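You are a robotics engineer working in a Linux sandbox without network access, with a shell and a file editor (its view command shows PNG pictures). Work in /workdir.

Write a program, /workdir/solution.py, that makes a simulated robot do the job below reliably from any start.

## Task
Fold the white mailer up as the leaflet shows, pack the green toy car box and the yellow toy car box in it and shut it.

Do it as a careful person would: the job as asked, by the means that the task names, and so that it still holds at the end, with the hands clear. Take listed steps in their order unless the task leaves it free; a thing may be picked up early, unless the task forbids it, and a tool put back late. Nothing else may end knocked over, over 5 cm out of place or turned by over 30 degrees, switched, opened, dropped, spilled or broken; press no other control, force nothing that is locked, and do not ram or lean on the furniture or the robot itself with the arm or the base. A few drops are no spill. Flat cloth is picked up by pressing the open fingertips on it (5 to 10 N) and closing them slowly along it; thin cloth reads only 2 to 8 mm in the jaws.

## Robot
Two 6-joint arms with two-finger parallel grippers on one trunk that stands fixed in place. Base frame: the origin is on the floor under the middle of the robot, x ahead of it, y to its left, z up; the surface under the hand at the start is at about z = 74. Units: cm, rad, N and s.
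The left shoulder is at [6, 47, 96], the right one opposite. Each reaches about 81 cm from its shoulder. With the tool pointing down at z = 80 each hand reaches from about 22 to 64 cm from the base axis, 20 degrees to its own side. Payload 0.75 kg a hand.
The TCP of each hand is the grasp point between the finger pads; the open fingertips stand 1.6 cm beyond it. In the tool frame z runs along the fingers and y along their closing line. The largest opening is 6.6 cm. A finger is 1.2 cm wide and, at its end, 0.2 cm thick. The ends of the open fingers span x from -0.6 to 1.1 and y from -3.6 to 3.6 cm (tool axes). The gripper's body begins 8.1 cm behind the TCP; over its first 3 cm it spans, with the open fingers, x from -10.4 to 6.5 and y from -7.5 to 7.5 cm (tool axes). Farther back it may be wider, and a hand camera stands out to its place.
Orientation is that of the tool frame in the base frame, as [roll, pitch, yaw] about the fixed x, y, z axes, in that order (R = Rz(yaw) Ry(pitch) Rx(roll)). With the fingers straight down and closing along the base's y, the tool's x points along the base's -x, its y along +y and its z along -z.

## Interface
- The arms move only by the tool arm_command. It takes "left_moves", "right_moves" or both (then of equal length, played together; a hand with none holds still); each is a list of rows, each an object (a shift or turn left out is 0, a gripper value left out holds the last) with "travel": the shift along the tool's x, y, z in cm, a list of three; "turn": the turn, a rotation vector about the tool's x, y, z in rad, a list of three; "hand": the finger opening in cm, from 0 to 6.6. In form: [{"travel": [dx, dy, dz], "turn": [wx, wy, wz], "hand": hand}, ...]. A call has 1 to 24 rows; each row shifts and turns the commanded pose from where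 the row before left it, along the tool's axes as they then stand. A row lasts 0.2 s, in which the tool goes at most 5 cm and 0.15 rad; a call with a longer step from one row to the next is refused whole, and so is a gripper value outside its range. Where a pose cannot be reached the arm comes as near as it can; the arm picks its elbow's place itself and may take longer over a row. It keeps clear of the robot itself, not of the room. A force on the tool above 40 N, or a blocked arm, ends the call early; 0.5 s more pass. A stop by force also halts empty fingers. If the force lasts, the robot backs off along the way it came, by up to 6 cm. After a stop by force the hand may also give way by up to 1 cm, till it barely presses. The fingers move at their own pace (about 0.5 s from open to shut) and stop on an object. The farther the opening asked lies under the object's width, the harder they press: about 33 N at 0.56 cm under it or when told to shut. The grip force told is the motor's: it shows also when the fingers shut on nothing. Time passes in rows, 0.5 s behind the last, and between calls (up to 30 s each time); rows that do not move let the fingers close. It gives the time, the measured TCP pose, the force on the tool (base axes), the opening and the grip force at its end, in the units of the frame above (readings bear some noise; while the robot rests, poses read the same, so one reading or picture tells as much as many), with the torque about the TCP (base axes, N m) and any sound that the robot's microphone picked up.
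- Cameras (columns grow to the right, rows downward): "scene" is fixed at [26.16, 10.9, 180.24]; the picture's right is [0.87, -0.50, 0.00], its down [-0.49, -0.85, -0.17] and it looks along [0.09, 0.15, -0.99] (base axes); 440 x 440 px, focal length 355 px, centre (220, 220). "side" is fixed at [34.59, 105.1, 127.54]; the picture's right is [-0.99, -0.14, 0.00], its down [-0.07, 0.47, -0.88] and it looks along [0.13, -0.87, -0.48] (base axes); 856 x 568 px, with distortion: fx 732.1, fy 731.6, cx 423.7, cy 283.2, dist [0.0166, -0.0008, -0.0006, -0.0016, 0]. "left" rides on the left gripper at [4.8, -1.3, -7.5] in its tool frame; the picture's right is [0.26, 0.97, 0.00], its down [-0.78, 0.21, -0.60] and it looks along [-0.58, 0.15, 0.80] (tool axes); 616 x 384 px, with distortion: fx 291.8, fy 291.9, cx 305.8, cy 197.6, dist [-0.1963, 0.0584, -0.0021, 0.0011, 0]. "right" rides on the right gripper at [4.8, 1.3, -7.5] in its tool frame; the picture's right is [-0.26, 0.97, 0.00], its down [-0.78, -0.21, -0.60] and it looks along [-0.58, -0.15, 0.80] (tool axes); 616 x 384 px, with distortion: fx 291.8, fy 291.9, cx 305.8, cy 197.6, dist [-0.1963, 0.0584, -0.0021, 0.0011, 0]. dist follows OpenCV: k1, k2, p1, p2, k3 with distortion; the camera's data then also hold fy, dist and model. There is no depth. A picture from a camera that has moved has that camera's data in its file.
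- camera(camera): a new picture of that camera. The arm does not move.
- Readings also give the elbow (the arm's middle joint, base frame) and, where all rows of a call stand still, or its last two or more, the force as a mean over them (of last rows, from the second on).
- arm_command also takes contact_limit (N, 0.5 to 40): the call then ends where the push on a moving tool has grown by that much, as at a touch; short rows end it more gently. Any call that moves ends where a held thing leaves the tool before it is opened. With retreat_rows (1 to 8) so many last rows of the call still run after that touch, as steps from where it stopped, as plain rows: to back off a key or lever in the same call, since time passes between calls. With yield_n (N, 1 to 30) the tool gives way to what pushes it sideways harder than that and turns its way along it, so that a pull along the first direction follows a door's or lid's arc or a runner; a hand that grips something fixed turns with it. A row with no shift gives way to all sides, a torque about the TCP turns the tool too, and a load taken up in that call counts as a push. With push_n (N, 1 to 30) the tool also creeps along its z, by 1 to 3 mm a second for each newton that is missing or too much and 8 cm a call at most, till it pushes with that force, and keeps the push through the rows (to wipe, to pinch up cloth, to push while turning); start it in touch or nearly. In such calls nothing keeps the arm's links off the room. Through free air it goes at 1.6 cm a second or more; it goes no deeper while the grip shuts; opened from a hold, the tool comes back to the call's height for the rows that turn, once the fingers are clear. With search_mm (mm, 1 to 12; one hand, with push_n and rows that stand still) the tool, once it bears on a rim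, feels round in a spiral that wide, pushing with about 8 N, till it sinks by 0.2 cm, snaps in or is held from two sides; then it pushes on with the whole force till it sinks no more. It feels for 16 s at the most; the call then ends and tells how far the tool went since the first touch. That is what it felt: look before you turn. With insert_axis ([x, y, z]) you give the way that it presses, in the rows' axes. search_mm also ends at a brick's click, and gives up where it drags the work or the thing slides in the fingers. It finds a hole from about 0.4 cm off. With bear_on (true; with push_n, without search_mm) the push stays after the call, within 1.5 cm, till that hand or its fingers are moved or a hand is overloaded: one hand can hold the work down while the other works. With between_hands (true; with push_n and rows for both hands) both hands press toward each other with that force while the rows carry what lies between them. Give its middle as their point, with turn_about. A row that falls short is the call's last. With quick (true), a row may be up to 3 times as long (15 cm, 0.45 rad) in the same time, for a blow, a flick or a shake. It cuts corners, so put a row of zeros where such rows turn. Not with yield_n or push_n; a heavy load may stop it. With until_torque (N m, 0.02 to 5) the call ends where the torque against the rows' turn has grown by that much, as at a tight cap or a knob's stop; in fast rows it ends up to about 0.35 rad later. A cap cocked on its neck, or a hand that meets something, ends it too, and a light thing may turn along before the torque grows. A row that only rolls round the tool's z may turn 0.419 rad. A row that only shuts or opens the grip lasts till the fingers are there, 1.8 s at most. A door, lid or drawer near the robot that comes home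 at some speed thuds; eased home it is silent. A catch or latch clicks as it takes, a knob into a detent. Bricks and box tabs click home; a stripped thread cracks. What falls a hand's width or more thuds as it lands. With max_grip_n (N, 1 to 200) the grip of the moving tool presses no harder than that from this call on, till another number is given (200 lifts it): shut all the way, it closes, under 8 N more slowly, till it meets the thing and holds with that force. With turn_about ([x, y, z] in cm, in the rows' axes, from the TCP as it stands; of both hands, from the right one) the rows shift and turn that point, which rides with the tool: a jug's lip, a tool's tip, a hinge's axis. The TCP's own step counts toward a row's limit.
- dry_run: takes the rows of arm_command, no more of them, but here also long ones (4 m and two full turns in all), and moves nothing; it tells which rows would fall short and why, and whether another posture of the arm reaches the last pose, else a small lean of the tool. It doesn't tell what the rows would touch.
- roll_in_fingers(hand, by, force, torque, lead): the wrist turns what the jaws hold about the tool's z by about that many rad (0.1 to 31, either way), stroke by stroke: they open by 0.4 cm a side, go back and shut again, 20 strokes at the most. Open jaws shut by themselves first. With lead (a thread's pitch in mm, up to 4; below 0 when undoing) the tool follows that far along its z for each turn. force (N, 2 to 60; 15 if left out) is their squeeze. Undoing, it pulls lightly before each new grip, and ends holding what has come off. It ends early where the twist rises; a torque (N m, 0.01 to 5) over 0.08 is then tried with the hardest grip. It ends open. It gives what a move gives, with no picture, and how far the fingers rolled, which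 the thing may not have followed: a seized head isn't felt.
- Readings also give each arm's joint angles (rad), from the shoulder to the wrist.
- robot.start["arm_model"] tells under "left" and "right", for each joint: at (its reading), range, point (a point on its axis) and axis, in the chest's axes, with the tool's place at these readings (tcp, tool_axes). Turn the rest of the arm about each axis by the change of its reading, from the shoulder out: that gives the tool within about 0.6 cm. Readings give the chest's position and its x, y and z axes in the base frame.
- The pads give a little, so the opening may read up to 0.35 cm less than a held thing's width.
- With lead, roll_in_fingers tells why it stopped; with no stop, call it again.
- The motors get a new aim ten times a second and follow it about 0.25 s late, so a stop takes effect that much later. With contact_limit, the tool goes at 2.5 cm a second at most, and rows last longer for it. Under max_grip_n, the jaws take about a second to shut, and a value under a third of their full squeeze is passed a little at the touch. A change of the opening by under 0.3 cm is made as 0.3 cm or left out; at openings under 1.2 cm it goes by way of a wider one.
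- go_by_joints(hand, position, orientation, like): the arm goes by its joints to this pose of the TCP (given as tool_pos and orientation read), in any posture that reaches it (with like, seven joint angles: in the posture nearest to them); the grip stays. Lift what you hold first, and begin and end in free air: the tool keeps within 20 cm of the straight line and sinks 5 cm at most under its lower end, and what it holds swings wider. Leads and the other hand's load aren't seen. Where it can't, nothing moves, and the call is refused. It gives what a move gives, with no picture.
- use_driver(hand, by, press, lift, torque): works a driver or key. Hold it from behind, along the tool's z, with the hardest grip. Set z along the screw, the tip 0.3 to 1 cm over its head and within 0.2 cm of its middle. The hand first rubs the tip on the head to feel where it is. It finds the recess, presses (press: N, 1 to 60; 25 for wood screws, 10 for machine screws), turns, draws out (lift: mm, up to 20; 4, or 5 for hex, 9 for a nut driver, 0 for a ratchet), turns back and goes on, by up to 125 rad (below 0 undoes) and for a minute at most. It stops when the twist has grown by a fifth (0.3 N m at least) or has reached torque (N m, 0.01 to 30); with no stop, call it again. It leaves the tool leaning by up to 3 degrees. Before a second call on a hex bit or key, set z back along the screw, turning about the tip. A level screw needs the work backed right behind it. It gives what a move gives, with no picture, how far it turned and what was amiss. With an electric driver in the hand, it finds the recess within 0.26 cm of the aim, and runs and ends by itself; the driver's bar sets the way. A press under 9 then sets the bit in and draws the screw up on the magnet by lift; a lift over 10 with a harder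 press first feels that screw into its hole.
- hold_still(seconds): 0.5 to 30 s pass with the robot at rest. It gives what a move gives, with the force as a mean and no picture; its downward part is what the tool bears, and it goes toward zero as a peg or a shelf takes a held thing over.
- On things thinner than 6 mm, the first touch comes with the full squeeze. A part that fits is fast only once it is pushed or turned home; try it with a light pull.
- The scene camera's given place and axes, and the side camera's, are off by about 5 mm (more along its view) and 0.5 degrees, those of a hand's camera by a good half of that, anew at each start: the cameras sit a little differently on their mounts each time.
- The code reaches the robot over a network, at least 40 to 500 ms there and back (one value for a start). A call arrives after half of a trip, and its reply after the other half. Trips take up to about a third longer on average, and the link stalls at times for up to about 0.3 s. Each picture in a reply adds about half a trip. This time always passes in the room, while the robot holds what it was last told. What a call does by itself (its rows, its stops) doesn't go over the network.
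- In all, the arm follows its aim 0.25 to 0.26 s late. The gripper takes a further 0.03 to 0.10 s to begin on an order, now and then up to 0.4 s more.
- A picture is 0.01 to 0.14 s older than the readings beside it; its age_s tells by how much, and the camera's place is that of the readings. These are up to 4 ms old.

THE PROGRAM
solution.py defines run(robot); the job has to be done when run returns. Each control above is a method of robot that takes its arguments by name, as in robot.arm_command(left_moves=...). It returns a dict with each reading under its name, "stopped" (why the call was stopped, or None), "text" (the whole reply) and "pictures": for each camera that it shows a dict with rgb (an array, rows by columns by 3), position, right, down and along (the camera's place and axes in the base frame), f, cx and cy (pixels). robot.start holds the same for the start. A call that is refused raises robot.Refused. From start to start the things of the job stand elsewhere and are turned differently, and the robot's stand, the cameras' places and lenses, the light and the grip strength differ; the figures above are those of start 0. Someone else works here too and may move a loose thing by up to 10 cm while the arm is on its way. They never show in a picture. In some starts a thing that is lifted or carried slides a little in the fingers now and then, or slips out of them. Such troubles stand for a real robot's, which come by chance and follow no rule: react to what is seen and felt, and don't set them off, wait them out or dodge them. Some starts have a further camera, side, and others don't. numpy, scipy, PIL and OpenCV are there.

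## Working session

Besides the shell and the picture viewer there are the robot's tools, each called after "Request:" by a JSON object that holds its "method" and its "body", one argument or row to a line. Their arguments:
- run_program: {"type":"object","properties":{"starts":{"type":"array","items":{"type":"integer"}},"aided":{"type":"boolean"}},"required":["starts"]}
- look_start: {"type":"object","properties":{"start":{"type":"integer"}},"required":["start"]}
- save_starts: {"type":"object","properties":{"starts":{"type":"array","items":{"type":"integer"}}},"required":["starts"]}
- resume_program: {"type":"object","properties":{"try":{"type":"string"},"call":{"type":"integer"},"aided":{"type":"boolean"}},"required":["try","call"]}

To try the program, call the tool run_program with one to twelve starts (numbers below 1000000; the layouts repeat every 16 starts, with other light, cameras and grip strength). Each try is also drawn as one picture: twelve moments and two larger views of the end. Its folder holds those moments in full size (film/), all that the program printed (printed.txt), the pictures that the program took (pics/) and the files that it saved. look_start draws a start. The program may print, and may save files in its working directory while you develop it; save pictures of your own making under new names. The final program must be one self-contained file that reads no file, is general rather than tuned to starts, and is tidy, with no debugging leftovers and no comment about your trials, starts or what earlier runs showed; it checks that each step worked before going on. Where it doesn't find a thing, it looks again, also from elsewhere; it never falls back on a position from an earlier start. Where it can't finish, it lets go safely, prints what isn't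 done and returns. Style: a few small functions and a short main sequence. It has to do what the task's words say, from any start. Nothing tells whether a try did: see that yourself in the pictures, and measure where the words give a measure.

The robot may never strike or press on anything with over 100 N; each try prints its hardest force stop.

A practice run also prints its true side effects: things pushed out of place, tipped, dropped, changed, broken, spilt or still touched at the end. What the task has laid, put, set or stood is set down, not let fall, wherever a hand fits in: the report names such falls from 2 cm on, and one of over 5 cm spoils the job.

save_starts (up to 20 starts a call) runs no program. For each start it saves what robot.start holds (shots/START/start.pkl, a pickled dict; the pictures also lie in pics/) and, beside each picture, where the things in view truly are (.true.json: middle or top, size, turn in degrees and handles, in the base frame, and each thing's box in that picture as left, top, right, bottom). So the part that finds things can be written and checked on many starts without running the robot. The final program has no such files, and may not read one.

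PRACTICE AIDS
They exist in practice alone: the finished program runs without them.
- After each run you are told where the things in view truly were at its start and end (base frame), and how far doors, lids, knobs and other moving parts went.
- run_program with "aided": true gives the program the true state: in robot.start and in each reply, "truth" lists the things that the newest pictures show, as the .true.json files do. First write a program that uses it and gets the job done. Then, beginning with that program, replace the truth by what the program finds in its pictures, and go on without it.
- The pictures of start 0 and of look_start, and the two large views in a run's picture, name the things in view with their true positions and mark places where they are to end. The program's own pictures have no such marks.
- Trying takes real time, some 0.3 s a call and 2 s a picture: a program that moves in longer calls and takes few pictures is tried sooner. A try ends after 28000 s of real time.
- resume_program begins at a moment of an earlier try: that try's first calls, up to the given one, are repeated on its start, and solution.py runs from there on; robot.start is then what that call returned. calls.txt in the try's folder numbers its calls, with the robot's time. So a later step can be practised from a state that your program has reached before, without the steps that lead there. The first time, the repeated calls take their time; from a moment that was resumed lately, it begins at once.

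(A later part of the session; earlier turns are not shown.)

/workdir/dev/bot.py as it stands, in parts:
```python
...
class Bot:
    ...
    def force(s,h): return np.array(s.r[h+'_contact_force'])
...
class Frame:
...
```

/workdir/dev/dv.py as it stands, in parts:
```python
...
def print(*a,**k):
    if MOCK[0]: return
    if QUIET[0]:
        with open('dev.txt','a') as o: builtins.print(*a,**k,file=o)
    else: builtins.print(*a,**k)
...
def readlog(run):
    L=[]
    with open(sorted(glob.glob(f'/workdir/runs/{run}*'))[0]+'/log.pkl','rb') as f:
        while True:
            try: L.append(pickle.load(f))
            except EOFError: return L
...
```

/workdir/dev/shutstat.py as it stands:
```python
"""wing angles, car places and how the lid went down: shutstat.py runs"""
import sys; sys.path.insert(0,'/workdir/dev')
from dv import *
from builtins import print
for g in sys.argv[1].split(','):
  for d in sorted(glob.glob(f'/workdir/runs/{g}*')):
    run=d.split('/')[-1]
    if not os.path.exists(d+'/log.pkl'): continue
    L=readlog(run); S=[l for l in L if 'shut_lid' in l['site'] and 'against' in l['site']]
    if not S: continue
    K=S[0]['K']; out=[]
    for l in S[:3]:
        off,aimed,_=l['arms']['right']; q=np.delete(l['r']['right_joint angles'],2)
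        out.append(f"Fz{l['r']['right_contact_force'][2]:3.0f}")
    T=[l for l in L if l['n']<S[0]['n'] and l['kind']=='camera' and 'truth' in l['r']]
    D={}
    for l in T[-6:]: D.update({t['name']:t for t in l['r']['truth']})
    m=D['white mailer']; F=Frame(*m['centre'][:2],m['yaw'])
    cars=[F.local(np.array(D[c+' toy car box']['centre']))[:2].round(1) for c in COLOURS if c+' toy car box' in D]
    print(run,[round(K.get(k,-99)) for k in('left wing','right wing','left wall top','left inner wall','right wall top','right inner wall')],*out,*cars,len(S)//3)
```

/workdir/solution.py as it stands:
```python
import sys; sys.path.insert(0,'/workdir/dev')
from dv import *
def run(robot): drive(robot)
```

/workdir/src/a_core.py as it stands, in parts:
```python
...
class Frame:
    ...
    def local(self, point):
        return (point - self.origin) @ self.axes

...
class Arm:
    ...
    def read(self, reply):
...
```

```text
truly, parts that move: white mailer left lid wing turns from 90 (shut) to 0 (open) degrees: 0 at the start, 0 to 162.1 on the way, 89 at the end; white mailer left back ear turns from 90 (shut) to 0 (open) degrees: 0 at the start, -14.7 to 156.4 on the way, 89.5 at the end; white mailer left inner wall turns from 90 (shut) to 0 (open) degrees: 0 at the start, 0 to 109.4 on the way, 86.4 at the end; white mailer left wall top turns from 90 (shut) to 0 (open) degrees: 0 at the start, 0 to 97.9 on the way, 92.9 at the end; white mailer lid turns from 90 (shut) to 0 (open) degrees: -0 at the start, -1.2 to 91.4 on the way, 91.4 at the end; white mailer back wall turns from 90 (shut) to 0 (open) degrees: -0 at the start, -0 to 91.3 on the way, 91.1 at the end; white mailer tuck flap turns from 90 (shut) to 0 (open) degrees: -0 at the start, -0.4 to 122.1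 on the way, 88.2 at the end; white mailer right lid wing turns from 90 (shut) to 0 (open) degrees: 0 at the start, 0 to 165.8 on the way, 89 at the end

start 52: the program ran to its end; ended at 1475 s after 696 calls; force stops 0; side effects: none; picture: runs/071_start52/film.png
truly, at the start (base frame, cm): white mailer middle [35.4, 21.0, 74.1], turned -115.0 degrees; green toy car box middle [31.1, 41.2, 74.9], turned 5.0 degrees; white mailer inside top [35.8, 20.8, 74.3], turned -115.0 degrees; yellow toy car box middle [46.2, -3.8, 74.9], turned 6.0 degrees; oak stave middle [42.1, -51.9, 79.8], turned 0.0 degrees; oak stave middle [37.9, -51.9, 79.8], turned 0.0 degrees; oak stave middle [46.3, -51.9, 79.8], turned 0.0 degrees; oak stave middle [33.7, -51.9, 79.8], turned 0.0 degrees; oak stave middle [29.5, -51.9, 79.8], turned 0.0 degrees; stave rest middle [40.0, -51.9, 75.3], turned 0.0 degrees; press plunger middle [48.5, -40.7, 78.7], turned -90.0 degrees; basket hoop middle [33.5, -38.5, 74.8], turned -90.0 degrees; white mailer left inner wall middle [43.4, 37.8, 74.1], turned to 0.0 degrees (shut 90.0, open 0.0); white mailer left wall top middle [42.0, 34.8, 74.1], turned to 0.0 degrees (shut 90.0, open 0.0); white mailer left front ear middle [32.6, 34.4, 74.1], turned to -0.0 degrees (shut 90.0, open 0.0); white mailer left outer wall middle [40.6, 31.7, 74.1], turned to -0.0 degrees (shut 90.0, open 0.0)
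truly, at the end (base frame, cm): white mailer middle [37.5, 2.6, 74.1], turned -88.0 degrees; green toy car box middle [38.0, 5.6, 75.2], turned -178.0 degrees; white mailer inside top [37.9, 2.6, 74.3], turned -88.0 degrees; yellow toy car box middle [37.9, 0.0, 75.2], turned 2.0 degrees; white mailer right wall top middle [37.7, -5.9, 80.3], turned to 90.0 degrees (shut 90.0, open 0.0); white mailer right outer wall middle [37.7, -6.3, 77.2], turned to 89.5 degrees (shut 90.0, open 0.0); white mailer right inner wall middle [37.7, -5.5, 77.3], turned to 89.3 degrees (shut 90.0, open 0.0); white mailer right lid wing middle [37.8, -5.1, 77.8], turned to 89.0 degrees (shut 90.0, open 0.0); white mailer right front ear middle [34.6, -6.0, 77.1], turned to 89.5 degrees (shut 90.0, open 0.0); white mailer right back ear middle [40.7, -5.8, 77.0], turned to 89.5 degrees (shut 90.0, open 0.0); white mailer left wall top middle [37.2, 11.1, 80.2], turned to 92.8 degrees (shut 90.0, open 0.0); white mailer left outer wall middle [37.2, 11.4, 77.2], turned to 89.6 degrees (shut 90.0, open 0.0); white mailer left back ear middle [40.2, 11.2, 77.0], turned to 89.5 degrees (shut 90.0, open 0.0); white mailer left inner wall middle [37.2, 10.7, 77.2], turned to 86.5 degrees (shut 90.0, open 0.0); white mailer left lid wing middle [37.3, 10.3, 77.8], turned to 89.0 degrees (shut 90.0, open 0.0); white mailer left front ear middle [34.2, 11.0, 77.1], turned to 89.5 degrees (shut 90.0, open 0.0)
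truly, parts that move: white mailer left inner wall turns from 90 (shut) to 0 (open) degrees: 0 at the start, 0 to 109.3 on the way, 86.5 at the end; white mailer left wall top turns from 90 (shut) to 0 (open) degrees: 0 at the start, 0 to 98.6 on the way, 92.8 at the end; white mailer left front ear turns from 90 (shut) to 0 (open) degrees: -0 at the start, -73 to 172 on the way, 89.5 at the end; white mailer left outer wall turns from 90 (shut) to 0 (open) degrees: -0 at the start, -0.2 to 90.4 on the way, 89.6 at the end; white mailer left back ear turns from 90 (shut) to 0 (open) degrees: 0 at the start, -16.4 to 144.8 on the way, 89.5 at the end; white mailer left lid wing turns from 90 (shut) to 0 (open) degrees: 0 at the start, 0 to 166 on the way, 89 at the end; white mailer back wall turns from 90 (shut) to 0 (open) degrees: -0 at the start, -0 to 142.9 on the way, 91.1 at the end; white mailer front wall turns from 90 (shut) to 0 (open) degrees: 0 at the start, 0 to 159.2 on the way, 89.3 at the end

start 53: the program ran to its end; ended at 1505 s after 726 calls; force stops 2, the hardest at 41 N; side effects: none; picture: runs/071_start53/film.png
truly, at the start (base frame, cm): white mailer middle [39.1, 21.1, 74.1], turned -56.0 degrees; green toy car box middle [35.3, 50.5, 74.9], turned -26.0 degrees; white mailer inside top [39.5, 21.3, 74.3], turned -56.0 degrees; yellow toy car box middle [39.2, -11.0, 74.9], turned -13.0 degrees; white mailer right front ear middle [38.4, 7.4, 74.1], turned to -0.0 degrees (shut 90.0, open 0.0); white mailer front wall middle [32.2, 16.4, 74.1], turned to 0.0 degrees (shut 90.0, open 0.0); white mailer right outer wall middle [45.8, 11.2, 74.1], turned to -0.0 degrees (shut 90.0, open 0.0); white mailer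 right wall top middle [47.7, 8.4, 74.1], turned to 0.0 degrees (shut 90.0, open 0.0); white mailer left inner wall middle [28.7, 36.5, 74.1], turned to 0.0 degrees (shut 90.0, open 0.0); white mailer right inner wall middle [49.6, 5.7, 74.1], turned to 0.0 degrees (shut 90.0, open 0.0); white mailer left wall top middle [30.5, 33.7, 74.1], turned to 0.0 degrees (shut 90.0, open 0.0); white mailer left back ear middle [39.9, 34.8, 74.1], turned to 0.0 degrees (shut 90.0, open 0.0); white mailer left outer wall middle [32.4, 30.9, 74.1], turned to -0.0 degrees (shut 90.0, open 0.0); white mailer left lid wing middle [47.4, 38.7, 74.1], turned to 0.0 degrees (shut 90.0, open 0.0); white mailer left front ear middle [26.1, 25.4, 74.1], turned to -0.0 degrees (shut 90.0, open 0.0); white mailer right back ear middle [52.1, 16.8, 74.1], turned to 0.0 degrees (shut 90.0, open 0.0)
truly, at the end (base frame, cm): white mailer middle [36.4, 2.0, 74.1], turned -89.0 degrees; green toy car box middle [37.0, 5.0, 75.2], turned -179.0 degrees; white mailer inside top [36.8, 2.0, 74.3], turned -89.0 degrees; yellow toy car box middle [36.3, -0.6, 75.2], turned 1.0 degrees; white mailer right wall top middle [36.6, -6.5, 80.2], turned to 92.4 degrees (shut 90.0, open 0.0); white mailer right outer wall middle [36.6, -6.9, 77.2], turned to 89.6 degrees (shut 90.0, open 0.0); white mailer right back ear middle [39.6, -6.5, 77.0], turned to 89.5 degrees (shut 90.0, open 0.0); white mailer right lid wing middle [36.7, -5.7, 77.8], turned to 89.0 degrees (shut 90.0, open 0.0); white mailer right inner wall middle [36.6, -6.1, 77.2], turned to 86.9 degrees (shut 90.0, open 0.0); white mailer right front ear middle [33.5, -6.6, 77.1], turned to 89.5 degrees (shut 90.0, open 0.0); white mailer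 left wall top middle [36.2, 10.5, 80.2], turned to 92.8 degrees (shut 90.0, open 0.0); white mailer left outer wall middle [36.2, 10.8, 77.2], turned to 89.6 degrees (shut 90.0, open 0.0); white mailer left back ear middle [39.2, 10.6, 77.0], turned to 89.5 degrees (shut 90.0, open 0.0); white mailer left inner wall middle [36.3, 10.1, 77.2], turned to 86.5 degrees (shut 90.0, open 0.0); white mailer left lid wing middle [36.4, 9.7, 77.8], turned to 89.0 degrees (shut 90.0, open 0.0); white mailer left front ear middle [33.2, 10.4, 77.1], turned to 89.5 degrees (shut 90.0, open 0.0)
truly, parts that move: white mailer right front ear turns from 90 (shut) to 0 (open) degrees: -0 at the start, -72 to 172 on the way, 89.5 at the end; white mailer front wall turns from 90 (shut) to 0 (open) degrees: 0 at the start, 0 to 159.3 on the way, 89.3 at the end; white mailer right outer wall turns from 90 (shut) to 0 (open) degrees: -0 at the start, -0 to 90.6 on the way, 89.6 at the end; white mailer right wall top turns from 90 (shut) to 0 (open) degrees: 0 at the start, 0 to 97.4 on the way, 92.4 at the end; white mailer left inner wall turns from 90 (shut) to 0 (open) degrees: 0 at the start, 0 to 100 on the way, 86.5 at the end; white mailer right inner wall turns from 90 (shut) to 0 (open) degrees: 0 at the start, -0.1 to 109.2 on the way, 86.9 at the end; white mailer left wall top turns from 90 (shut) to 0 (open) degrees: 0 at the start, 0 to 98.5 on the way, 92.8 at the end; white mailer left back ear turns from 90 (shut) to 0 (open) degrees: 0 at the start, -18 to 169.9 on the way, 89.5 at the end

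start 54: the program ran to its end; ended at 1429 s after 695 calls; force stops 0; side effects: none; picture: runs/071_start54/film.png
truly, at the start (base frame, cm): white mailer middle [34.3, 20.4, 74.1], turned -60.0 degrees; green toy car box middle [36.7, 48.3, 74.9], turned -34.0 degrees; white mailer inside top [34.7, 20.6, 74.3], turned -60.0 degrees; yellow toy car box middle [32.1, -6.8, 74.9], turned -37.0 degrees; white mailer right front ear middle [32.4, 6.9, 74.1], turned to -0.0 degrees (shut 90.0, open 0.0); white mailer front wall middle [27.0, 16.3, 74.1], turned to 0.0 degrees (shut 90.0, open 0.0); white mailer right outer wall middle [40.2, 10.1, 74.1], turned to -0.0 degrees (shut 90.0, open 0.0); white mailer right wall top middle [41.8, 7.1, 74.1], turned to 0.0 degrees (shut 90.0, open 0.0); white mailer left inner wall middle [25.1, 36.6, 74.1], turned to 0.0 degrees (shut 90.0, open 0.0); white mailer right inner wall middle [43.5, 4.2, 74.1], turned to 0.0 degrees (shut 90.0, open 0.0); white mailer left back ear middle [36.2, 34.0, 74.1], turned to 0.0 degrees (shut 90.0, open 0.0); white mailer left wall top middle [26.8, 33.7, 74.1], turned to 0.0 degrees (shut 90.0, open 0.0); white mailer left outer wall middle [28.4, 30.8, 74.1], turned to -0.0 degrees (shut 90.0, open 0.0); white mailer left lid wing middle [44.0, 37.4, 74.1], turned to 0.0 degrees (shut 90.0, open 0.0); white mailer right back ear middle [46.9, 15.1, 74.1], turned to 0.0 degrees (shut 90.0, open 0.0); white mailer left front ear middle [21.7, 25.8, 74.1], turned to -0.0 degrees (shut 90.0, open 0.0)
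truly, at the end (base frame, cm): white mailer middle [36.6, 1.1, 74.1], turned -90.0 degrees; green toy car box middle [37.3, 4.0, 75.2], turned -179.0 degrees; white mailer inside top [37.0, 1.1, 74.3], turned -90.0 degrees; yellow toy car box middle [37.1, -1.4, 75.2], turned 0.0 degrees; white mailer right wall top middle [36.6, -7.4, 80.3], turned to 87.8 degrees (shut 90.0, open 0.0); white mailer right outer wall middle [36.7, -7.7, 77.2], turned to 89.5 degrees (shut 90.0, open 0.0); white mailer right lid wing middle [36.7, -6.6, 77.8], turned to 89.0 degrees (shut 90.0, open 0.0); white mailer right inner wall middle [36.6, -7.0, 77.3], turned to 91.5 degrees (shut 90.0, open 0.0); white mailer right back ear middle [39.6, -7.4, 77.0], turned to 89.5 degrees (shut 90.0, open 0.0); white mailer right front ear middle [33.6, -7.4, 77.1], turned to 89.5 degrees (shut 90.0, open 0.0); white mailer left wall top middle [36.6, 9.7, 80.2], turned to 93.8 degrees (shut 90.0, open 0.0); white mailer left outer wall middle [36.6, 10.0, 77.2], turned to 89.6 degrees (shut 90.0, open 0.0); white mailer left back ear middle [39.6, 9.7, 77.0], turned to 89.5 degrees (shut 90.0, open 0.0); white mailer left inner wall middle [36.6, 9.3, 77.2], turned to 85.6 degrees (shut 90.0, open 0.0); white mailer left lid wing middle [36.7, 8.9, 77.8], turned to 89.0 degrees (shut 90.0, open 0.0); white mailer left front ear middle [33.5, 9.6, 77.1], turned to 89.5 degrees (shut 90.0, open 0.0)
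truly, parts that move: white mailer right front ear turns from 90 (shut) to 0 (open) degrees: -0 at the start, -73.2 to 172 on the way, 89.5 at the end; white mailer front wall turns from 90 (shut) to 0 (open) degrees: 0 at the start, 0 to 160.1 on the way, 89.2 at the end; white mailer right outer wall turns from 90 (shut) to 0 (open) degrees: -0 at the start, -0 to 90.5 on the way, 89.5 at the end; white mailer right wall top turns from 90 (shut) to 0 (open) degrees: 0 at the start, 0 to 91.2 on the way, 87.8 at the end; white mailer left inner wall turns from 90 (shut) to 0 (open) degrees: 0 at the start, 0 to 99.4 on the way, 85.6 at the end; white mailer right inner wall turns from 90 (shut) to 0 (open) degrees: 0 at the start, 0 to 109.8 on the way, 91.5 at the end; white mailer left back ear turns from 90 (shut) to 0 (open) degrees: 0 at the start, -18.4 to 172 on the way, 89.5 at the end; white mailer left wall top turns from 90 (shut) to 0 (open) degrees: 0 at the start, 0 to 98.9 on the way, 93.8 at the end

start 56: the program ran to its end; ended at 1477 s after 704 calls; force stops 0; side effects: none; picture: runs/071_start56/film.png
truly, at the start (base frame, cm): white mailer middle [38.4, 18.1, 74.1], turned -68.0 degrees; green toy car box middle [29.3, 42.7, 74.9], turned 19.0 degrees; white mailer inside top [38.8, 18.3, 74.3], turned -68.0 degrees; yellow toy car box middle [33.1, -3.0, 74.9], turned -9.0 degrees; white mailer right front ear middle [34.9, 4.9, 74.1], turned to -0.0 degrees (shut 90.0, open 0.0); white mailer front wall middle [30.6, 15.0, 74.1], turned to 0.0 degrees (shut 90.0, open 0.0); white mailer right outer wall middle [42.9, 7.1, 74.1], turned to -0.0 degrees (shut 90.0, open 0.0); white mailer right wall top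 middle [44.2, 4.0, 74.1], turned to 0.0 degrees (shut 90.0, open 0.0); white mailer right inner wall middle [45.5, 0.9, 74.1], turned to 0.0 degrees (shut 90.0, open 0.0); white mailer right back ear middle [50.2, 11.2, 74.1], turned to 0.0 degrees (shut 90.0, open 0.0); white mailer left front ear middle [26.6, 25.1, 74.1], turned to -0.0 degrees (shut 90.0, open 0.0); white mailer left inner wall middle [31.4, 35.4, 74.1], turned to 0.0 degrees (shut 90.0, open 0.0); white mailer left wall top middle [32.6, 32.3, 74.1], turned to 0.0 degrees (shut 90.0, open 0.0); white mailer back wall middle [46.3, 21.4, 74.1], turned to -0.0 degrees (shut 90.0, open 0.0); white mailer left outer wall middle [33.9, 29.2, 74.1], turned to -0.0 degrees (shut 90.0, open 0.0); white mailer left back ear middle [42.0, 31.4, 74.1], turned to 0.0 degrees (shut 90.0, open 0.0)
truly, at the end (base frame, cm): white mailer middle [36.6, 1.6, 74.1], turned -89.0 degrees; green toy car box middle [36.8, 4.5, 75.2], turned 180.0 degrees; white mailer inside top [37.0, 1.6, 74.3], turned -89.0 degrees; yellow toy car box middle [37.1, -0.8, 75.2], turned -179.0 degrees; white mailer right wall top middle [36.7, -6.9, 80.2], turned to 92.5 degrees (shut 90.0, open 0.0); white mailer right outer wall middle [36.7, -7.2, 77.2], turned to 89.6 degrees (shut 90.0, open 0.0); white mailer right lid wing middle [36.8, -6.1, 77.8], turned to 89.0 degrees (shut 90.0, open 0.0); white mailer right back ear middle [39.6, -6.9, 77.0], turned to 89.5 degrees (shut 90.0, open 0.0); white mailer right inner wall middle [36.7, -6.5, 77.2], turned to 86.8 degrees (shut 90.0, open 0.0); white mailer right front ear middle [33.6, -6.9, 77.1], turned to 89.5 degrees (shut 90.0, open 0.0); white mailer left wall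 top middle [36.5, 10.2, 80.2], turned to 92.9 degrees (shut 90.0, open 0.0); white mailer left outer wall middle [36.5, 10.5, 77.2], turned to 89.6 degrees (shut 90.0, open 0.0); white mailer left back ear middle [39.5, 10.2, 77.0], turned to 89.5 degrees (shut 90.0, open 0.0); white mailer left inner wall middle [36.5, 9.8, 77.2], turned to 86.4 degrees (shut 90.0, open 0.0); white mailer left lid wing middle [36.6, 9.4, 77.8], turned to 89.0 degrees (shut 90.0, open 0.0); white mailer left front ear middle [33.5, 10.1, 77.1], turned to 89.5 degrees (shut 90.0, open 0.0)
truly, parts that move: white mailer right front ear turns from 90 (shut) to 0 (open) degrees: -0 at the start, -68.8 to 172 on the way, 89.5 at the end; white mailer front wall turns from 90 (shut) to 0 (open) degrees: 0 at the start, 0 to 158.3 on the way, 89.3 at the end; white mailer right outer wall turns from 90 (shut) to 0 (open) degrees: -0 at the start, -0 to 91 on the way, 89.6 at the end; white mailer right wall top turns from 90 (shut) to 0 (open) degrees: 0 at the start, -0.4 to 97.5 on the way, 92.5 at the end; white mailer right inner wall turns from 90 (shut) to 0 (open) degrees: 0 at the start, -0.3 to 109.4 on the way, 86.8 at the end; white mailer right back ear turns from 90 (shut) to 0 (open) degrees: 0 at the start, -47.6 to 171.7 on the way, 89.5 at the end; white mailer left front ear turns from 90 (shut) to 0 (open) degrees: -0 at the start, -68.8 to 172 on the way, 89.5 at the end; white mailer left inner wall turns from 90 (shut) to 0 (open) degrees: 0 at the start, 0 to 99.3 on the way, 86.4 at the end

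start 57: the program ran to its end; ended at 1386 s after 667 calls; force stops 0; side effects: none; picture: runs/071_start57/film.png
truly, at the start (base frame, cm): white mailer middle [36.3, 21.0, 74.1], turned -75.0 degrees; green toy car box middle [50.2, 45.0, 74.9], turned -1.0 degrees; white mailer inside top [36.7, 21.1, 74.3], turned -75.0 degrees; yellow toy car box middle [34.0, -10.2, 74.9], turned -29.0 degrees; white mailer right front ear middle [31.2, 8.3, 74.1], turned to -0.0 degrees (shut 90.0, open 0.0); white mailer right outer wall middle [39.5, 9.5, 74.1], turned to -0.0 degrees (shut 90.0, open 0.0); white mailer right wall top middle [40.4, 6.2, 74.1], turned to 0.0 degrees (shut 90.0, open 0.0); white mailer right inner wall middle [41.3, 3.0, 74.1], turned to 0.0 degrees (shut 90.0, open 0.0); white mailer front wall middle [28.2, 18.7, 74.1], turned to 0.0 degrees (shut 90.0, open 0.0); white mailer right back ear middle [47.2, 12.7, 74.1], turned to 0.0 degrees (shut 90.0, open 0.0); white mailer left inner wall middle [31.4, 38.9, 74.1], turned to 0.0 degrees (shut 90.0, open 0.0); white mailer left front ear middle [25.4, 29.2, 74.1], turned to -0.0 degrees (shut 90.0, open 0.0); white mailer left wall top middle [32.3, 35.7, 74.1], turned to 0.0 degrees (shut 90.0, open 0.0); white mailer back wall middle [44.5, 23.2, 74.1], turned to -0.0 degrees (shut 90.0, open 0.0); white mailer left outer wall middle [33.2, 32.5, 74.1], turned to -0.0 degrees (shut 90.0, open 0.0); white mailer left back ear middle [41.5, 33.7, 74.1], turned to 0.0 degrees (shut 90.0, open 0.0)
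truly, at the end (base frame, cm): white mailer middle [37.2, 1.3, 74.1], turned -90.0 degrees; green toy car box middle [37.7, 4.4, 75.2], turned 179.0 degrees; white mailer inside top [37.6, 1.3, 74.3], turned -90.0 degrees; yellow toy car box middle [38.1, -0.8, 75.2], turned 0.0 degrees; white mailer right wall top middle [37.1, -7.2, 80.2], turned to 92.6 degrees (shut 90.0, open 0.0); white mailer right outer wall middle [37.1, -7.6, 77.2], turned to 89.6 degrees (shut 90.0, open 0.0); white mailer right lid wing middle [37.3, -6.5, 77.8], turned to 89.0 degrees (shut 90.0, open 0.0); white mailer right inner wall middle [37.1, -6.9, 77.2], turned to 86.7 degrees (shut 90.0, open 0.0); white mailer right back ear middle [40.1, -7.2, 77.0], turned to 89.5 degrees (shut 90.0, open 0.0); white mailer right front ear middle [34.1, -7.2, 77.1], turned to 89.5 degrees (shut 90.0, open 0.0); white mailer left wall top middle [37.3, 9.8, 80.2], turned to 92.9 degrees (shut 90.0, open 0.0); white mailer left outer wall middle [37.3, 10.1, 77.2], turned to 89.6 degrees (shut 90.0, open 0.0); white mailer left back ear middle [40.2, 9.8, 77.0], turned to 89.5 degrees (shut 90.0, open 0.0); white mailer left front ear middle [34.2, 9.8, 77.1], turned to 89.5 degrees (shut 90.0, open 0.0); white mailer left inner wall middle [37.3, 9.4, 77.2], turned to 86.5 degrees (shut 90.0, open 0.0); white mailer left lid wing middle [37.4, 9.0, 77.8], turned to 89.0 degrees (shut 90.0, open 0.0)
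truly, parts that move: white mailer right front ear turns from 90 (shut) to 0 (open) degrees: -0 at the start, -72.9 to 172 on the way, 89.5 at the end; white mailer right outer wall turns from 90 (shut) to 0 (open) degrees: -0 at the start, -0 to 90.5 on the way, 89.6 at the end; white mailer right wall top turns from 90 (shut) to 0 (open) degrees: 0 at the start, 0 to 98.7 on the way, 92.6 at the end; white mailer right inner wall turns from 90 (shut) to 0 (open) degrees: 0 at the start, -0.1 to 109.2 on the way, 86.7 at the end; white mailer front wall turns from 90 (shut) to 0 (open) degrees: 0 at the start, 0 to 159.2 on the way, 89.3 at the end; white mailer right back ear turns from 90 (shut) to 0 (open) degrees: 0 at the start, -46.5 to 172 on the way, 89.5 at the end; white mailer left inner wall turns from 90 (shut) to 0 (open) degrees: 0 at the start, 0 to 108.6 on the way, 86.5 at the end; white mailer left front ear turns from 90 (shut) to 0 (open) degrees: -0 at the start, -72.9 to 172 on the way, 89.5 at the end

start 58: the program ran to its end; ended at 1347 s after 653 calls; force stops 0; side effects: none; picture: runs/071_start58/film.png
truly, at the start (base frame, cm): white mailer middle [37.5, 20.2, 74.1], turned -113.0 degrees; green toy car box middle [31.6, 41.8, 74.9], turned -13.0 degrees; white mailer inside top [37.9, 20.1, 74.3], turned -113.0 degrees; yellow toy car box middle [40.3, -11.3, 74.9], turned 17.0 degrees; white mailer right inner wall middle [30.2, 3.1, 74.1], turned to 0.0 degrees (shut 90.0, open 0.0); white mailer right wall top middle [31.5, 6.2, 74.1], turned to 0.0 degrees (shut 90.0, open 0.0); white mailer right outer wall middle [32.8, 9.3, 74.1], turned to -0.0 degrees (shut 90.0, open 0.0); white mailer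 right front ear middle [25.6, 13.5, 74.1], turned to -0.0 degrees (shut 90.0, open 0.0); white mailer right back ear middle [40.9, 7.0, 74.1], turned to 0.0 degrees (shut 90.0, open 0.0); white mailer left front ear middle [34.2, 33.5, 74.1], turned to -0.0 degrees (shut 90.0, open 0.0); white mailer left wall top middle [43.6, 34.3, 74.1], turned to 0.0 degrees (shut 90.0, open 0.0); white mailer left inner wall middle [44.9, 37.3, 74.1], turned to 0.0 degrees (shut 90.0, open 0.0); white mailer left outer wall middle [42.3, 31.2, 74.1], turned to -0.0 degrees (shut 90.0, open 0.0); white mailer front wall middle [29.8, 23.5, 74.1], turned to 0.0 degrees (shut 90.0, open 0.0); white mailer right lid wing middle [49.0, 4.5, 74.1], turned to 0.0 degrees (shut 90.0, open 0.0); white mailer back wall middle [45.3, 16.9, 74.1], turned to -0.0 degrees (shut 90.0, open 0.0)
truly, at the end (base frame, cm): white mailer middle [37.5, 1.9, 74.1], turned -90.0 degrees; green toy car box middle [37.8, 4.8, 75.2], turned 180.0 degrees; white mailer inside top [37.9, 1.9, 74.3], turned -90.0 degrees; yellow toy car box middle [37.6, -0.8, 75.2], turned 0.0 degrees; white mailer right wall top middle [37.5, -6.7, 80.3], turned to 83.1 degrees (shut 90.0, open 0.0); white mailer right outer wall middle [37.5, -7.0, 77.2], turned to 89.6 degrees (shut 90.0, open 0.0); white mailer right inner wall middle [37.5, -6.3, 77.3], turned to 96.2 degrees (shut 90.0, open 0.0); white mailer right lid wing middle [37.6, -5.9, 77.8], turned to 89.0 degrees (shut 90.0, open 0.0); white mailer right back ear middle [40.5, -6.7, 77.0], turned to 89.5 degrees (shut 90.0, open 0.0); white mailer right front ear middle [34.4, -6.7, 77.1], turned to 89.5 degrees (shut 90.0, open 0.0); white mailer left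 wall top middle [37.4, 10.4, 80.2], turned to 92.8 degrees (shut 90.0, open 0.0); white mailer left outer wall middle [37.4, 10.7, 77.2], turned to 89.6 degrees (shut 90.0, open 0.0); white mailer left front ear middle [34.4, 10.4, 77.1], turned to 89.5 degrees (shut 90.0, open 0.0); white mailer left back ear middle [40.4, 10.4, 77.0], turned to 89.5 degrees (shut 90.0, open 0.0); white mailer left inner wall middle [37.4, 10.0, 77.2], turned to 86.5 degrees (shut 90.0, open 0.0); white mailer left lid wing middle [37.6, 9.6, 77.8], turned to 89.0 degrees (shut 90.0, open 0.0)
truly, parts that move: white mailer right inner wall turns from 90 (shut) to 0 (open) degrees: 0 at the start, -0.1 to 109.5 on the way, 96.2 at the end; white mailer right wall top turns from 90 (shut) to 0 (open) degrees: 0 at the start, 0 to 90 on the way, 83.1 at the end; white mailer right outer wall turns from 90 (shut) to 0 (open) degrees: -0 at the start, -0 to 91 on the way, 89.6 at the end; white mailer right front ear turns from 90 (shut) to 0 (open) degrees: -0 at the start, -57.5 to 172 on the way, 89.5 at the end; white mailer right back ear turns from 90 (shut) to 0 (open) degrees: 0 at the start, -47.1 to 171.8 on the way, 89.5 at the end; white mailer left front ear turns from 90 (shut) to 0 (open) degrees: -0 at the start, -57.5 to 172 on the way, 89.5 at the end; white mailer left wall top turns from 90 (shut) to 0 (open) degrees: 0 at the start, 0 to 98.9 on the way, 92.8 at the end; white mailer left inner wall turns from 90 (shut) to 0 (open) degrees: 0 at the start, 0 to 109.7 on the way, 86.5 at the end

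start 59: the program ran to its end; ended at 1587 s after 764 calls; force stops 2, the hardest at 40 N; side effects: none; picture: runs/071_start59/film.png
truly, at the start (base frame, cm): white mailer middle [32.8, 22.4, 74.1], turned -107.0 degrees; green toy car box middle [50.4, 40.2, 74.9], turned -40.0 degrees; white mailer inside top [33.2, 22.3, 74.3], turned -107.0 degrees; yellow toy car box middle [38.1, -3.4, 74.9], turned 28.0 degrees; white mailer right inner wall middle [27.5, 4.5, 74.1], turned to 0.0 degrees (shut 90.0, open 0.0); white mailer right wall top middle [28.4, 7.7, 74.1], turned to 0.0 degrees (shut 90.0, open 0.0); white mailer right outer wall middle [29.4, 11.0, 74.1], turned to -0.0 degrees (shut 90.0, open 0.0); white mailer right back ear middle [37.7, 9.6, 74.1], turned to 0.0 degrees (shut 90.0, open 0.0); white mailer right front ear middle [21.7, 14.3, 74.1], turned to -0.0 degrees (shut 90.0, open 0.0); white mailer right lid wing middle [46.0, 8.1, 74.1], turned to 0.0 degrees (shut 90.0, open 0.0); white mailer left inner wall middle [38.1, 40.2, 74.1], turned to 0.0 degrees (shut 90.0, open 0.0); white mailer back wall middle [40.9, 20.0, 74.1], turned to -0.0 degrees (shut 90.0, open 0.0); white mailer left wall top middle [37.2, 37.0, 74.1], turned to 0.0 degrees (shut 90.0, open 0.0); white mailer front wall middle [24.7, 24.8, 74.1], turned to 0.0 degrees (shut 90.0, open 0.0); white mailer left front ear middle [27.9, 35.2, 74.1], turned to -0.0 degrees (shut 90.0, open 0.0); white mailer left outer wall middle [36.2, 33.8, 74.1], turned to -0.0 degrees (shut 90.0, open 0.0)
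truly, at the end (base frame, cm): white mailer middle [37.0, 2.7, 74.1], turned -90.0 degrees; green toy car box middle [37.3, 5.6, 75.2], turned -180.0 degrees; white mailer inside top [37.4, 2.7, 74.3], turned -90.0 degrees; yellow toy car box middle [37.6, 0.2, 75.2], turned 0.0 degrees; white mailer right wall top middle [37.1, -5.9, 80.3], turned to 88.7 degrees (shut 90.0, open 0.0); white mailer right outer wall middle [37.1, -6.2, 77.2], turned to 89.5 degrees (shut 90.0, open 0.0); white mailer right inner wall middle [37.1, -5.5, 77.3], turned to 90.6 degrees (shut 90.0, open 0.0); white mailer right lid wing middle [37.2, -5.1, 77.8], turned to 89.0 degrees (shut 90.0, open 0.0); white mailer right back ear middle [40.0, -5.8, 77.0], turned to 89.5 degrees (shut 90.0, open 0.0); white mailer right front ear middle [34.0, -5.9, 77.1], turned to 89.5 degrees (shut 90.0, open 0.0); white mailer left wall top middle [37.0, 11.2, 80.3], turned to 90.4 degrees (shut 90.0, open 0.0); white mailer left outer wall middle [37.0, 11.5, 77.2], turned to 89.5 degrees (shut 90.0, open 0.0); white mailer left back ear middle [39.9, 11.2, 77.0], turned to 89.5 degrees (shut 90.0, open 0.0); white mailer left inner wall middle [37.0, 10.8, 77.2], turned to 88.9 degrees (shut 90.0, open 0.0); white mailer left front ear middle [33.9, 11.2, 77.1], turned to 89.5 degrees (shut 90.0, open 0.0); white mailer left lid wing middle [37.1, 10.4, 77.8], turned to 89.0 degrees (shut 90.0, open 0.0)
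truly, parts that move: white mailer right inner wall turns from 90 (shut) to 0 (open) degrees: 0 at the start, -0.1 to 108.3 on the way, 90.6 at the end; white mailer right wall top turns from 90 (shut) to 0 (open) degrees: 0 at the start, 0 to 98 on the way, 88.7 at the end; white mailer right outer wall turns from 90 (shut) to 0 (open) degrees: -0 at the start, -0 to 90.9 on the way, 89.5 at the end; white mailer right back ear turns from 90 (shut) to 0 (open) degrees: 0 at the start, -46.2 to 172 on the way, 89.5 at the end; white mailer right front ear turns from 90 (shut) to 0 (open) degrees: -0 at the start, -77.1 to 172 on the way, 89.5 at the end; white mailer right lid wing turns from 90 (shut) to 0 (open) degrees: 0 at the start, 0 to 162.4 on the way, 89 at the end; white mailer left inner wall turns from 90 (shut) to 0 (open) degrees: 0 at the start, 0 to 100.6 on the way, 88.9 at the end; white mailer back wall turns from 90 (shut) to 0 (open) degrees: -0 at the start, -0 to 91.3 on the way, 91 at the end

start 60: the program ran to its end; ended at 1645 s after 784 calls; force stops 1, the hardest at 40 N; side effects: none; picture: runs/071_start60/film.png
truly, at the start (base frame, cm): white mailer middle [35.6, 16.8, 74.1], turned -121.0 degrees; green toy car box middle [32.7, 40.5, 74.9], turned -11.0 degrees; white mailer inside top [36.0, 16.6, 74.3], turned -121.0 degrees; yellow toy car box middle [32.9, -7.3, 74.9], turned 12.0 degrees; white mailer left front ear middle [34.1, 30.4, 74.1], turned to -0.0 degrees (shut 90.0, open 0.0); white mailer right inner wall middle [26.0, 0.9, 74.1], turned to 0.0 degrees (shut 90.0, open 0.0); white mailer right wall top middle [27.7, 3.7, 74.1], turned to 0.0 degrees (shut 90.0, open 0.0);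 white mailer right outer wall middle [29.5, 6.6, 74.1], turned to -0.0 degrees (shut 90.0, open 0.0); white mailer right back ear middle [37.1, 3.2, 74.1], turned to 0.0 degrees (shut 90.0, open 0.0); white mailer right front ear middle [22.9, 11.8, 74.1], turned to -0.0 degrees (shut 90.0, open 0.0); white mailer left wall top middle [43.5, 29.9, 74.1], turned to 0.0 degrees (shut 90.0, open 0.0); white mailer left outer wall middle [41.8, 27.0, 74.1], turned to -0.0 degrees (shut 90.0, open 0.0); white mailer front wall middle [28.4, 21.2, 74.1], turned to 0.0 degrees (shut 90.0, open 0.0); white mailer left inner wall middle [45.3, 32.8, 74.1], turned to 0.0 degrees (shut 90.0, open 0.0); white mailer right lid wing middle [44.9, -0.3, 74.1], turned to 0.0 degrees (shut 90.0, open 0.0); white mailer back wall middle [42.9, 12.5, 74.1], turned to -0.0 degrees (shut 90.0, open 0.0)
truly, at the end (base frame, cm): white mailer middle [37.0, 2.7, 74.1], turned -88.0 degrees; green toy car box middle [37.4, 5.5, 75.2], turned -178.0 degrees; white mailer inside top [37.4, 2.7, 74.3], turned -88.0 degrees; yellow toy car box middle [37.5, -0.1, 75.2], turned -179.0 degrees; white mailer right wall top middle [37.3, -5.8, 80.2], turned to 91.2 degrees (shut 90.0, open 0.0); white mailer right outer wall middle [37.4, -6.1, 77.2], turned to 89.5 degrees (shut 90.0, open 0.0); white mailer right lid wing middle [37.4, -5.0, 77.8], turned to 89.0 degrees (shut 90.0, open 0.0); white mailer right inner wall middle [37.3, -5.4, 77.2], turned to 88.1 degrees (shut 90.0, open 0.0); white mailer right back ear middle [40.3, -5.7, 77.0], turned to 89.5 degrees (shut 90.0, open 0.0); white mailer right front ear middle [34.3, -5.9, 77.1], turned to 89.5 degrees (shut 90.0, open 0.0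); white mailer left wall top middle [36.7, 11.2, 80.2], turned to 92.8 degrees (shut 90.0, open 0.0); white mailer left outer wall middle [36.7, 11.6, 77.2], turned to 89.6 degrees (shut 90.0, open 0.0); white mailer left back ear middle [39.7, 11.3, 77.0], turned to 89.5 degrees (shut 90.0, open 0.0); white mailer left inner wall middle [36.7, 10.8, 77.2], turned to 86.5 degrees (shut 90.0, open 0.0); white mailer left lid wing middle [36.9, 10.4, 77.8], turned to 89.0 degrees (shut 90.0, open 0.0); white mailer left front ear middle [33.7, 11.1, 77.1], turned to 89.5 degrees (shut 90.0, open 0.0)
truly, parts that move: white mailer left front ear turns from 90 (shut) to 0 (open) degrees: -0 at the start, -73.2 to 172 on the way, 89.5 at the end; white mailer right inner wall turns from 90 (shut) to 0 (open) degrees: 0 at the start, -0.1 to 101.1 on the way, 88.1 at the end; white mailer right wall top turns from 90 (shut) to 0 (open) degrees: 0 at the start, 0 to 97.9 on the way, 91.2 at the end; white mailer right outer wall turns from 90 (shut) to 0 (open) degrees: -0 at the start, -0 to 90.5 on the way, 89.5 at the end; white mailer right back ear turns from 90 (shut) to 0 (open) degrees: 0 at the start, -46.9 to 172 on the way, 89.5 at the end; white mailer right front ear turns from 90 (shut) to 0 (open) degrees: -0 at the start, -73.2 to 172 on the way, 89.5 at the end; white mailer left wall top turns from 90 (shut) to 0 (open) degrees: 0 at the start, 0 to 99 on the way, 92.8 at the end; white mailer left outer wall turns from 90 (shut) to 0 (open) degrees: -0 at the start, -1 to 90.4 on the way, 89.6 at the end

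start 62: the program ran to its end; ended at 1380 s after 681 calls; force stops 0; side effects: none; picture: runs/071_start62/film.png
truly, at the start (base frame, cm): white mailer middle [32.3, 14.4, 74.1], turned -96.0 degrees; green toy car box middle [49.6, 42.4, 74.9], turned -28.0 degrees; white mailer inside top [32.7, 14.4, 74.3], turned -96.0 degrees; yellow toy car box middle [38.9, -11.4, 74.9], turned 20.0 degrees; white mailer right wall top middle [30.6, -0.8, 74.1], turned to 0.0 degrees (shut 90.0, open 0.0); white mailer right outer wall middle [31.0, 2.6, 74.1], turned to -0.0 degrees (shut 90.0, open 0.0); white mailer right inner wall middle [30.2, -4.1, 74.1], turned to 0.0 degrees (shut 90.0, open 0.0); white mailer right front ear middle [22.8, 4.6, 74.1], turned to -0.0 degrees (shut 90.0, open 0.0); white mailer right back ear middle [39.3, 2.7, 74.1], turned to 0.0 degrees (shut 90.0, open 0.0); white mailer left inner wall middle [34.4, 32.9, 74.1], turned to 0.0 degrees (shut 90.0, open 0.0); white mailer left wall top middle [34.0, 29.6, 74.1], turned to 0.0 degrees (shut 90.0, open 0.0); white mailer front wall middle [23.9, 15.4, 74.1], turned to 0.0 degrees (shut 90.0, open 0.0); white mailer left outer wall middle [33.6, 26.3, 74.1], turned to -0.0 degrees (shut 90.0, open 0.0); white mailer back wall middle [40.7, 13.5, 74.1], turned to -0.0 degrees (shut 90.0, open 0.0); white mailer right lid wing middle [47.8, 2.7, 74.1], turned to 0.0 degrees (shut 90.0, open 0.0); white mailer left back ear middle [41.8, 24.3, 74.1], turned to 0.0 degrees (shut 90.0, open 0.0)
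truly, at the end (base frame, cm): white mailer middle [37.3, 2.0, 74.1], turned -89.0 degrees; green toy car box middle [37.6, 4.9, 75.2], turned -179.0 degrees; white mailer inside top [37.7, 2.0, 74.3], turned -89.0 degrees; yellow toy car box middle [37.7, -0.7, 75.2], turned 1.0 degrees; white mailer right wall top middle [37.6, -6.5, 80.2], turned to 91.3 degrees (shut 90.0, open 0.0); white mailer right outer wall middle [37.6, -6.9, 77.2], turned to 89.6 degrees (shut 90.0, open 0.0); white mailer right lid wing middle [37.7, -5.7, 77.8], turned to 89.0 degrees (shut 90.0, open 0.0); white mailer right inner wall middle [37.6, -6.1, 77.2], turned to 88.0 degrees (shut 90.0, open 0.0); white mailer right back ear middle [40.5, -6.4, 77.0], turned to 89.5 degrees (shut 90.0, open 0.0); white mailer right front ear middle [34.5, -6.6, 77.1], turned to 89.5 degrees (shut 90.0, open 0.0); white mailer left wall top middle [37.1, 10.5, 80.3], turned to 88.3 degrees (shut 90.0, open 0.0); white mailer left outer wall middle [37.1, 10.9, 77.2], turned to 89.5 degrees (shut 90.0, open 0.0); white mailer left back ear middle [40.1, 10.6, 77.0], turned to 89.5 degrees (shut 90.0, open 0.0); white mailer left inner wall middle [37.1, 10.1, 77.3], turned to 91.0 degrees (shut 90.0, open 0.0); white mailer left lid wing middle [37.3, 9.7, 77.8], turned to 89.0 degrees (shut 90.0, open 0.0); white mailer left front ear middle [34.1, 10.4, 77.1], turned to 89.5 degrees (shut 90.0, open 0.0)
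truly, parts that move: white mailer right wall top turns from 90 (shut) to 0 (open) degrees: 0 at the start, 0 to 98.5 on the way, 91.3 at the end; white mailer right outer wall turns from 90 (shut) to 0 (open) degrees: -0 at the start, -0 to 90.8 on the way, 89.6 at the end; white mailer right inner wall turns from 90 (shut) to 0 (open) degrees: 0 at the start, 0 to 99.1 on the way, 88 at the end; white mailer right front ear turns from 90 (shut) to 0 (open) degrees: -0 at the start, -76.9 to 172 on the way, 89.5 at the end; white mailer right back ear turns from 90 (shut) to 0 (open) degrees: 0 at the start, -47.2 to 172 on the way, 89.5 at the end; white mailer left inner wall turns from 90 (shut) to 0 (open) degrees: 0 at the start, 0 to 109.9 on the way, 91 at the end; white mailer left wall top turns from 90 (shut) to 0 (open) degrees: 0 at the start, 0 to 98.9 on the way, 88.3 at the end; white mailer front wall turns from 90 (shut) to 0 (open) degrees: 0 at the start, 0 to 160.9 on the way, 89.3 at the end
```

```bash
cd /workdir && cp solution_065.py solution.py; for d in runs/071_start*; do echo "$d $(grep -c 'MARK shut' $d/dev.txt) slips:$(grep -c 'slipped off' $d/dev.txt)"; grep -v "slipped off" $d/dev.txt | grep -E "force on the tool|out of reach|BACKOFF|^[a-z].*:" | grep -v "fold_front_wall:96" | cut -c1-170; done; python dev/shutstat.py 071
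```

```text
runs/071_start41 1 slips:0
runs/071_start50 1 slips:1
runs/071_start51 1 slips:0
213 >> fold_back_wall:158>against:40 ['stopped in row 13 (left hand): the force on the tool passed its limit at 40 N (the readings are from after the stop); the commanded
320 >> raise_side:246>flick:67>against:40 ['stopped in row 5 (right hand): the force on the tool passed its limit at 40 N (the readings are from after the stop); the comm
468 >> close_side:308 ['stopped in row 2 (left hand): the force on the tool passed its limit at 40 N (the readings are from after the stop); the commanded pose is now the
runs/071_start52 1 slips:0
runs/071_start53 1 slips:0
85 >> drag_blank:187 ['stopped in row 3 (left hand): the force on the tool passed its limit at 41 N (the readings are from after the stop); the commanded pose is now the 
238 >> fold_back_wall:158>against:40 ['stopped in row 11 (left hand): the force on the tool passed its limit at 41 N (the readings are from after the stop); the commanded
runs/071_start54 1 slips:0
runs/071_start56 1 slips:0
runs/071_start57 1 slips:0
runs/071_start58 1 slips:0
runs/071_start59 1 slips:1
129 >> fold_front_wall:94>flick:70>against:40 ['stopped in row 2 (left hand): the force on the tool passed its limit at 40 N (the readings are from after the stop); the c
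232 >> fold_back_wall:158>against:40 ['stopped in row 11 (left hand): the force on the tool passed its limit at 40 N (the readings are from after the stop); the commanded
runs/071_start60 1 slips:1
85 >> drag_blank:186 ['stopped in row 4 (left hand): the force on the tool passed its limit at 40 N (the readings are from after the stop); the commanded pose is now the 
pack the yellow toy car box: the yellow toy car box was not picked up
572 BACKOFF pack_car:146>pick_car:89
runs/071_start62 1 slips:1
071_start41 [85, 87, 93, 86, 89, 91] Fz  7 Fz  4 Fz  4 [-2.8  0.2] [2.8 0.2] 1
071_start50 [86, 88, 93, 87, 93, 86] Fz  7 Fz  6 Fz 17 [-2.8  0.4] [2.6 0.3] 1
071_start51 [86, 88, 93, 86, 93, 86] Fz  1 Fz  6 Fz  6 [-2.8  0.5] [2.8 0.1] 1
071_start52 [88, 89, 93, 86, 90, 89] Fz  8 Fz  6 Fz  4 [-2.9  0.6] [2.7 0.4] 1
071_start53 [85, 86, 93, 86, 92, 87] Fz  0 Fz  6 Fz  6 [-3.   0.4] [ 2.5 -0.3] 1
071_start54 [84, 88, 94, 86, 88, 92] Fz  2 Fz  0 Fz  7 [-2.7  0.7] [2.5 0.4] 1
071_start56 [88, 85, 93, 86, 92, 87] Fz  6 Fz  6 Fz  5 [-2.8  0.2] [2.4 0.3] 1
071_start57 [86, 88, 93, 86, 93, 87] Fz  2 Fz  2 Fz  6 [-3.   0.4] [2.1 0.8] 1
071_start58 [87, 88, 93, 86, 83, 96] Fz  6 Fz  5 Fz  2 [-2.8  0.4] [2.7 0.1] 1
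071_start59 [88, 88, 90, 89, 89, 91] Fz  6 Fz  6 Fz  6 [-3.   0.3] [2.4 0.6] 1
071_start60 [87, 87, 93, 86, 91, 88] Fz  6 Fz  6 Fz  6 [-2.7  0.3] [2.8 0.4] 1
071_start62 [87, 88, 88, 91, 91, 88] Fz  8 Fz  5 Fz  4 [-2.8  0.4] [2.7 0.2] 1
```

```bash
cd /workdir && cat > /tmp/a.py <<'E'
import sys; sys.path.insert(0,'/workdir/dev')
from dv import *
from builtins import print
for d in sorted(glob.glob('/workdir/runs/071*'))+sorted(glob.glob('/workdir/runs/067*')):
    run=d.split('/')[-1]; L=readlog(run); st=pickle.load(open(d+'/state/survey2.pkl','rb')); out=[]
    for h in('right','left'):
        a=Arm(h,st['start']); a.offset=st[h]['offset']
        P=[l for l in L if 'press_side' in l['site'] and h+'_moves' in l['kw']]
        T=next(l for l in L if l['n']>P[-1]['n'] and 'truth' in l['r'] and l['kind']=='camera')
        m=[t for t in T['r']['truth'] if t['name']=='white mailer']
        F=Frame(*P[0]['place'],a.side); C=[l for l in L if l['n']<P[0]['n'] and l['kind']=='arm_command'][-1]
        pts=[]
        for l in [C]+P[3:7:2]:
            a.read(l['r']); p=F.local(a.now.tip); pts.append(f"{p[0]:.2f}/{p[2]:.1f}" if l is C else f"{p[0]-u0:+.2f}/{p[2]:.2f} F{(a.force@F.axes)[0]:+.0f},{a.force[2]:.0f}")
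            if l is C: u0=p[0]
        out.append(f"{C['K'].get(h+' wall top',0):.0f} {P[0]['K'][h+' wall top']:.0f}>{T['K'][h+' wall top']:.0f} "+' '.join(pts))
    print(run[-2:],' | '.join(out))
E
python /tmp/a.py
```

```text
41 49 80>89 8.35/1.4 +0.23/6.67 F+2,28 -0.11/6.66 F-0,29 | 59 80>93 8.26/1.7 +0.10/6.69 F+1,26 -0.35/6.71 F-4,25
50 51 80>93 8.58/0.8 +0.17/6.75 F-1,30 -0.16/6.71 F+4,31 | 52 81>93 8.37/1.6 +0.04/6.79 F-0,25 -0.24/6.81 F+1,32
51 45 81>93 8.40/1.3 -0.11/6.65 F-0,26 -0.59/6.59 F-6,25 | 56 80>93 8.06/1.7 -0.28/6.89 F+1,28 -0.57/6.84 F+0,25
52 50 80>90 7.88/1.8 +0.00/6.78 F+3,20 -0.30/6.79 F-4,22 | 57 81>93 8.57/1.1 -0.06/6.75 F+4,27 -0.29/6.76 F+0,27
53 57 81>93 8.35/1.3 +0.03/6.63 F-0,25 -0.05/6.62 F-0,27 | 51 81>93 7.98/1.9 -0.33/6.91 F-1,23 -0.36/6.87 F+1,26
54 44 81>88 8.32/1.3 -0.13/6.74 F+1,28 -0.29/6.72 F+2,28 | 57 81>94 8.12/1.7 -0.42/6.70 F-3,26 -0.69/6.48 F-5,22
56 40 81>93 8.33/1.2 +0.40/6.63 F+4,26 +0.07/6.57 F-1,23 | 50 81>93 8.49/1.6 +0.25/6.74 F+2,31 -0.10/6.69 F-1,29
57 44 81>93 8.25/1.0 +0.00/6.70 F+2,26 -0.45/6.74 F-3,28 | 44 81>93 8.05/1.4 -0.18/6.69 F+2,26 -0.62/6.68 F-0,25
58 57 80>83 8.34/0.6 -0.33/6.78 F-2,24 -0.46/6.75 F-0,25 | 58 80>93 8.39/1.5 -0.08/6.80 F+4,32 -0.48/6.79 F-0,31
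59 40 80>89 8.72/0.7 +0.03/6.67 F-4,29 -0.15/6.69 F-2,28 | 55 81>90 8.24/1.7 -0.10/6.80 F+1,34 -0.27/6.80 F+4,27
60 52 81>91 8.28/1.5 +0.11/6.82 F+2,29 -0.23/6.80 F-3,30 | 52 80>93 8.08/1.6 -0.14/6.83 F+3,28 -0.51/6.82 F+1,34
62 51 81>91 7.89/1.8 -0.25/6.75 F-2,25 -0.42/6.72 F-3,21 | 58 80>88 8.26/1.6 -0.07/6.85 F+3,26 -0.31/6.87 F+1,27
40 54 81>93 8.48/0.8 -0.38/6.69 F-0,30 -0.60/6.65 F+0,24 | 51 81>94 8.38/1.7 -0.09/6.66 F+2,26 -0.52/6.62 F-1,25
41 44 80>91 8.08/1.5 +0.01/6.61 F+2,27 -0.21/6.65 F+1,27 | 58 81>93 8.40/1.7 -0.04/6.70 F-0,25 -0.19/6.71 F-1,27
42 54 80>93 8.52/1.0 -0.12/6.79 F-4,29 -0.44/6.80 F+2,30 | 52 80>93 8.28/1.6 -0.03/6.77 F+2,26 -0.43/6.75 F+0,27
43 48 81>89 8.13/1.5 +0.26/6.74 F+1,26 -0.21/6.74 F-1,24 | 61 81>93 8.26/1.7 -0.24/6.77 F+1,25 -0.38/6.73 F+0,29
44 53 80>93 8.40/1.1 +0.32/6.76 F+3,32 -0.03/6.75 F+1,30 | 64 81>93 8.17/1.8 -0.02/6.89 F+3,32 -0.16/6.90 F+3,31
46 32 81>93 7.73/0.9 -0.39/6.67 F-2,28 -0.67/6.63 F-2,28 | 62 80>91 8.35/1.4 -0.03/6.88 F+3,28 -0.33/6.90 F+1,30
48 48 80>93 8.00/1.1 -0.25/6.72 F-2,29 -0.66/6.66 F-1,27 | 57 81>93 8.34/1.5 +0.01/6.66 F-1,29 -0.12/6.69 F+0,27
49 59 81>90 8.43/1.2 -0.08/6.72 F-1,29 -0.22/6.72 F+1,30 | 54 80>93 8.46/1.3 +0.11/6.76 F+3,30 -0.23/6.70 F+0,27
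55 56 81>93 8.43/1.1 +0.14/6.85 F+5,34 -0.20/6.80 F-1,31 | 59 80>93 8.09/1.4 -0.40/6.78 F+0,31 -0.67/6.77 F+2,26
61 46 80>88 8.49/0.8 -0.10/6.59 F+2,28 -0.35/6.62 F-0,27 | 57 80>93 8.04/1.6 -0.35/6.85 F+0,24 -0.62/6.78 F+2,30
```

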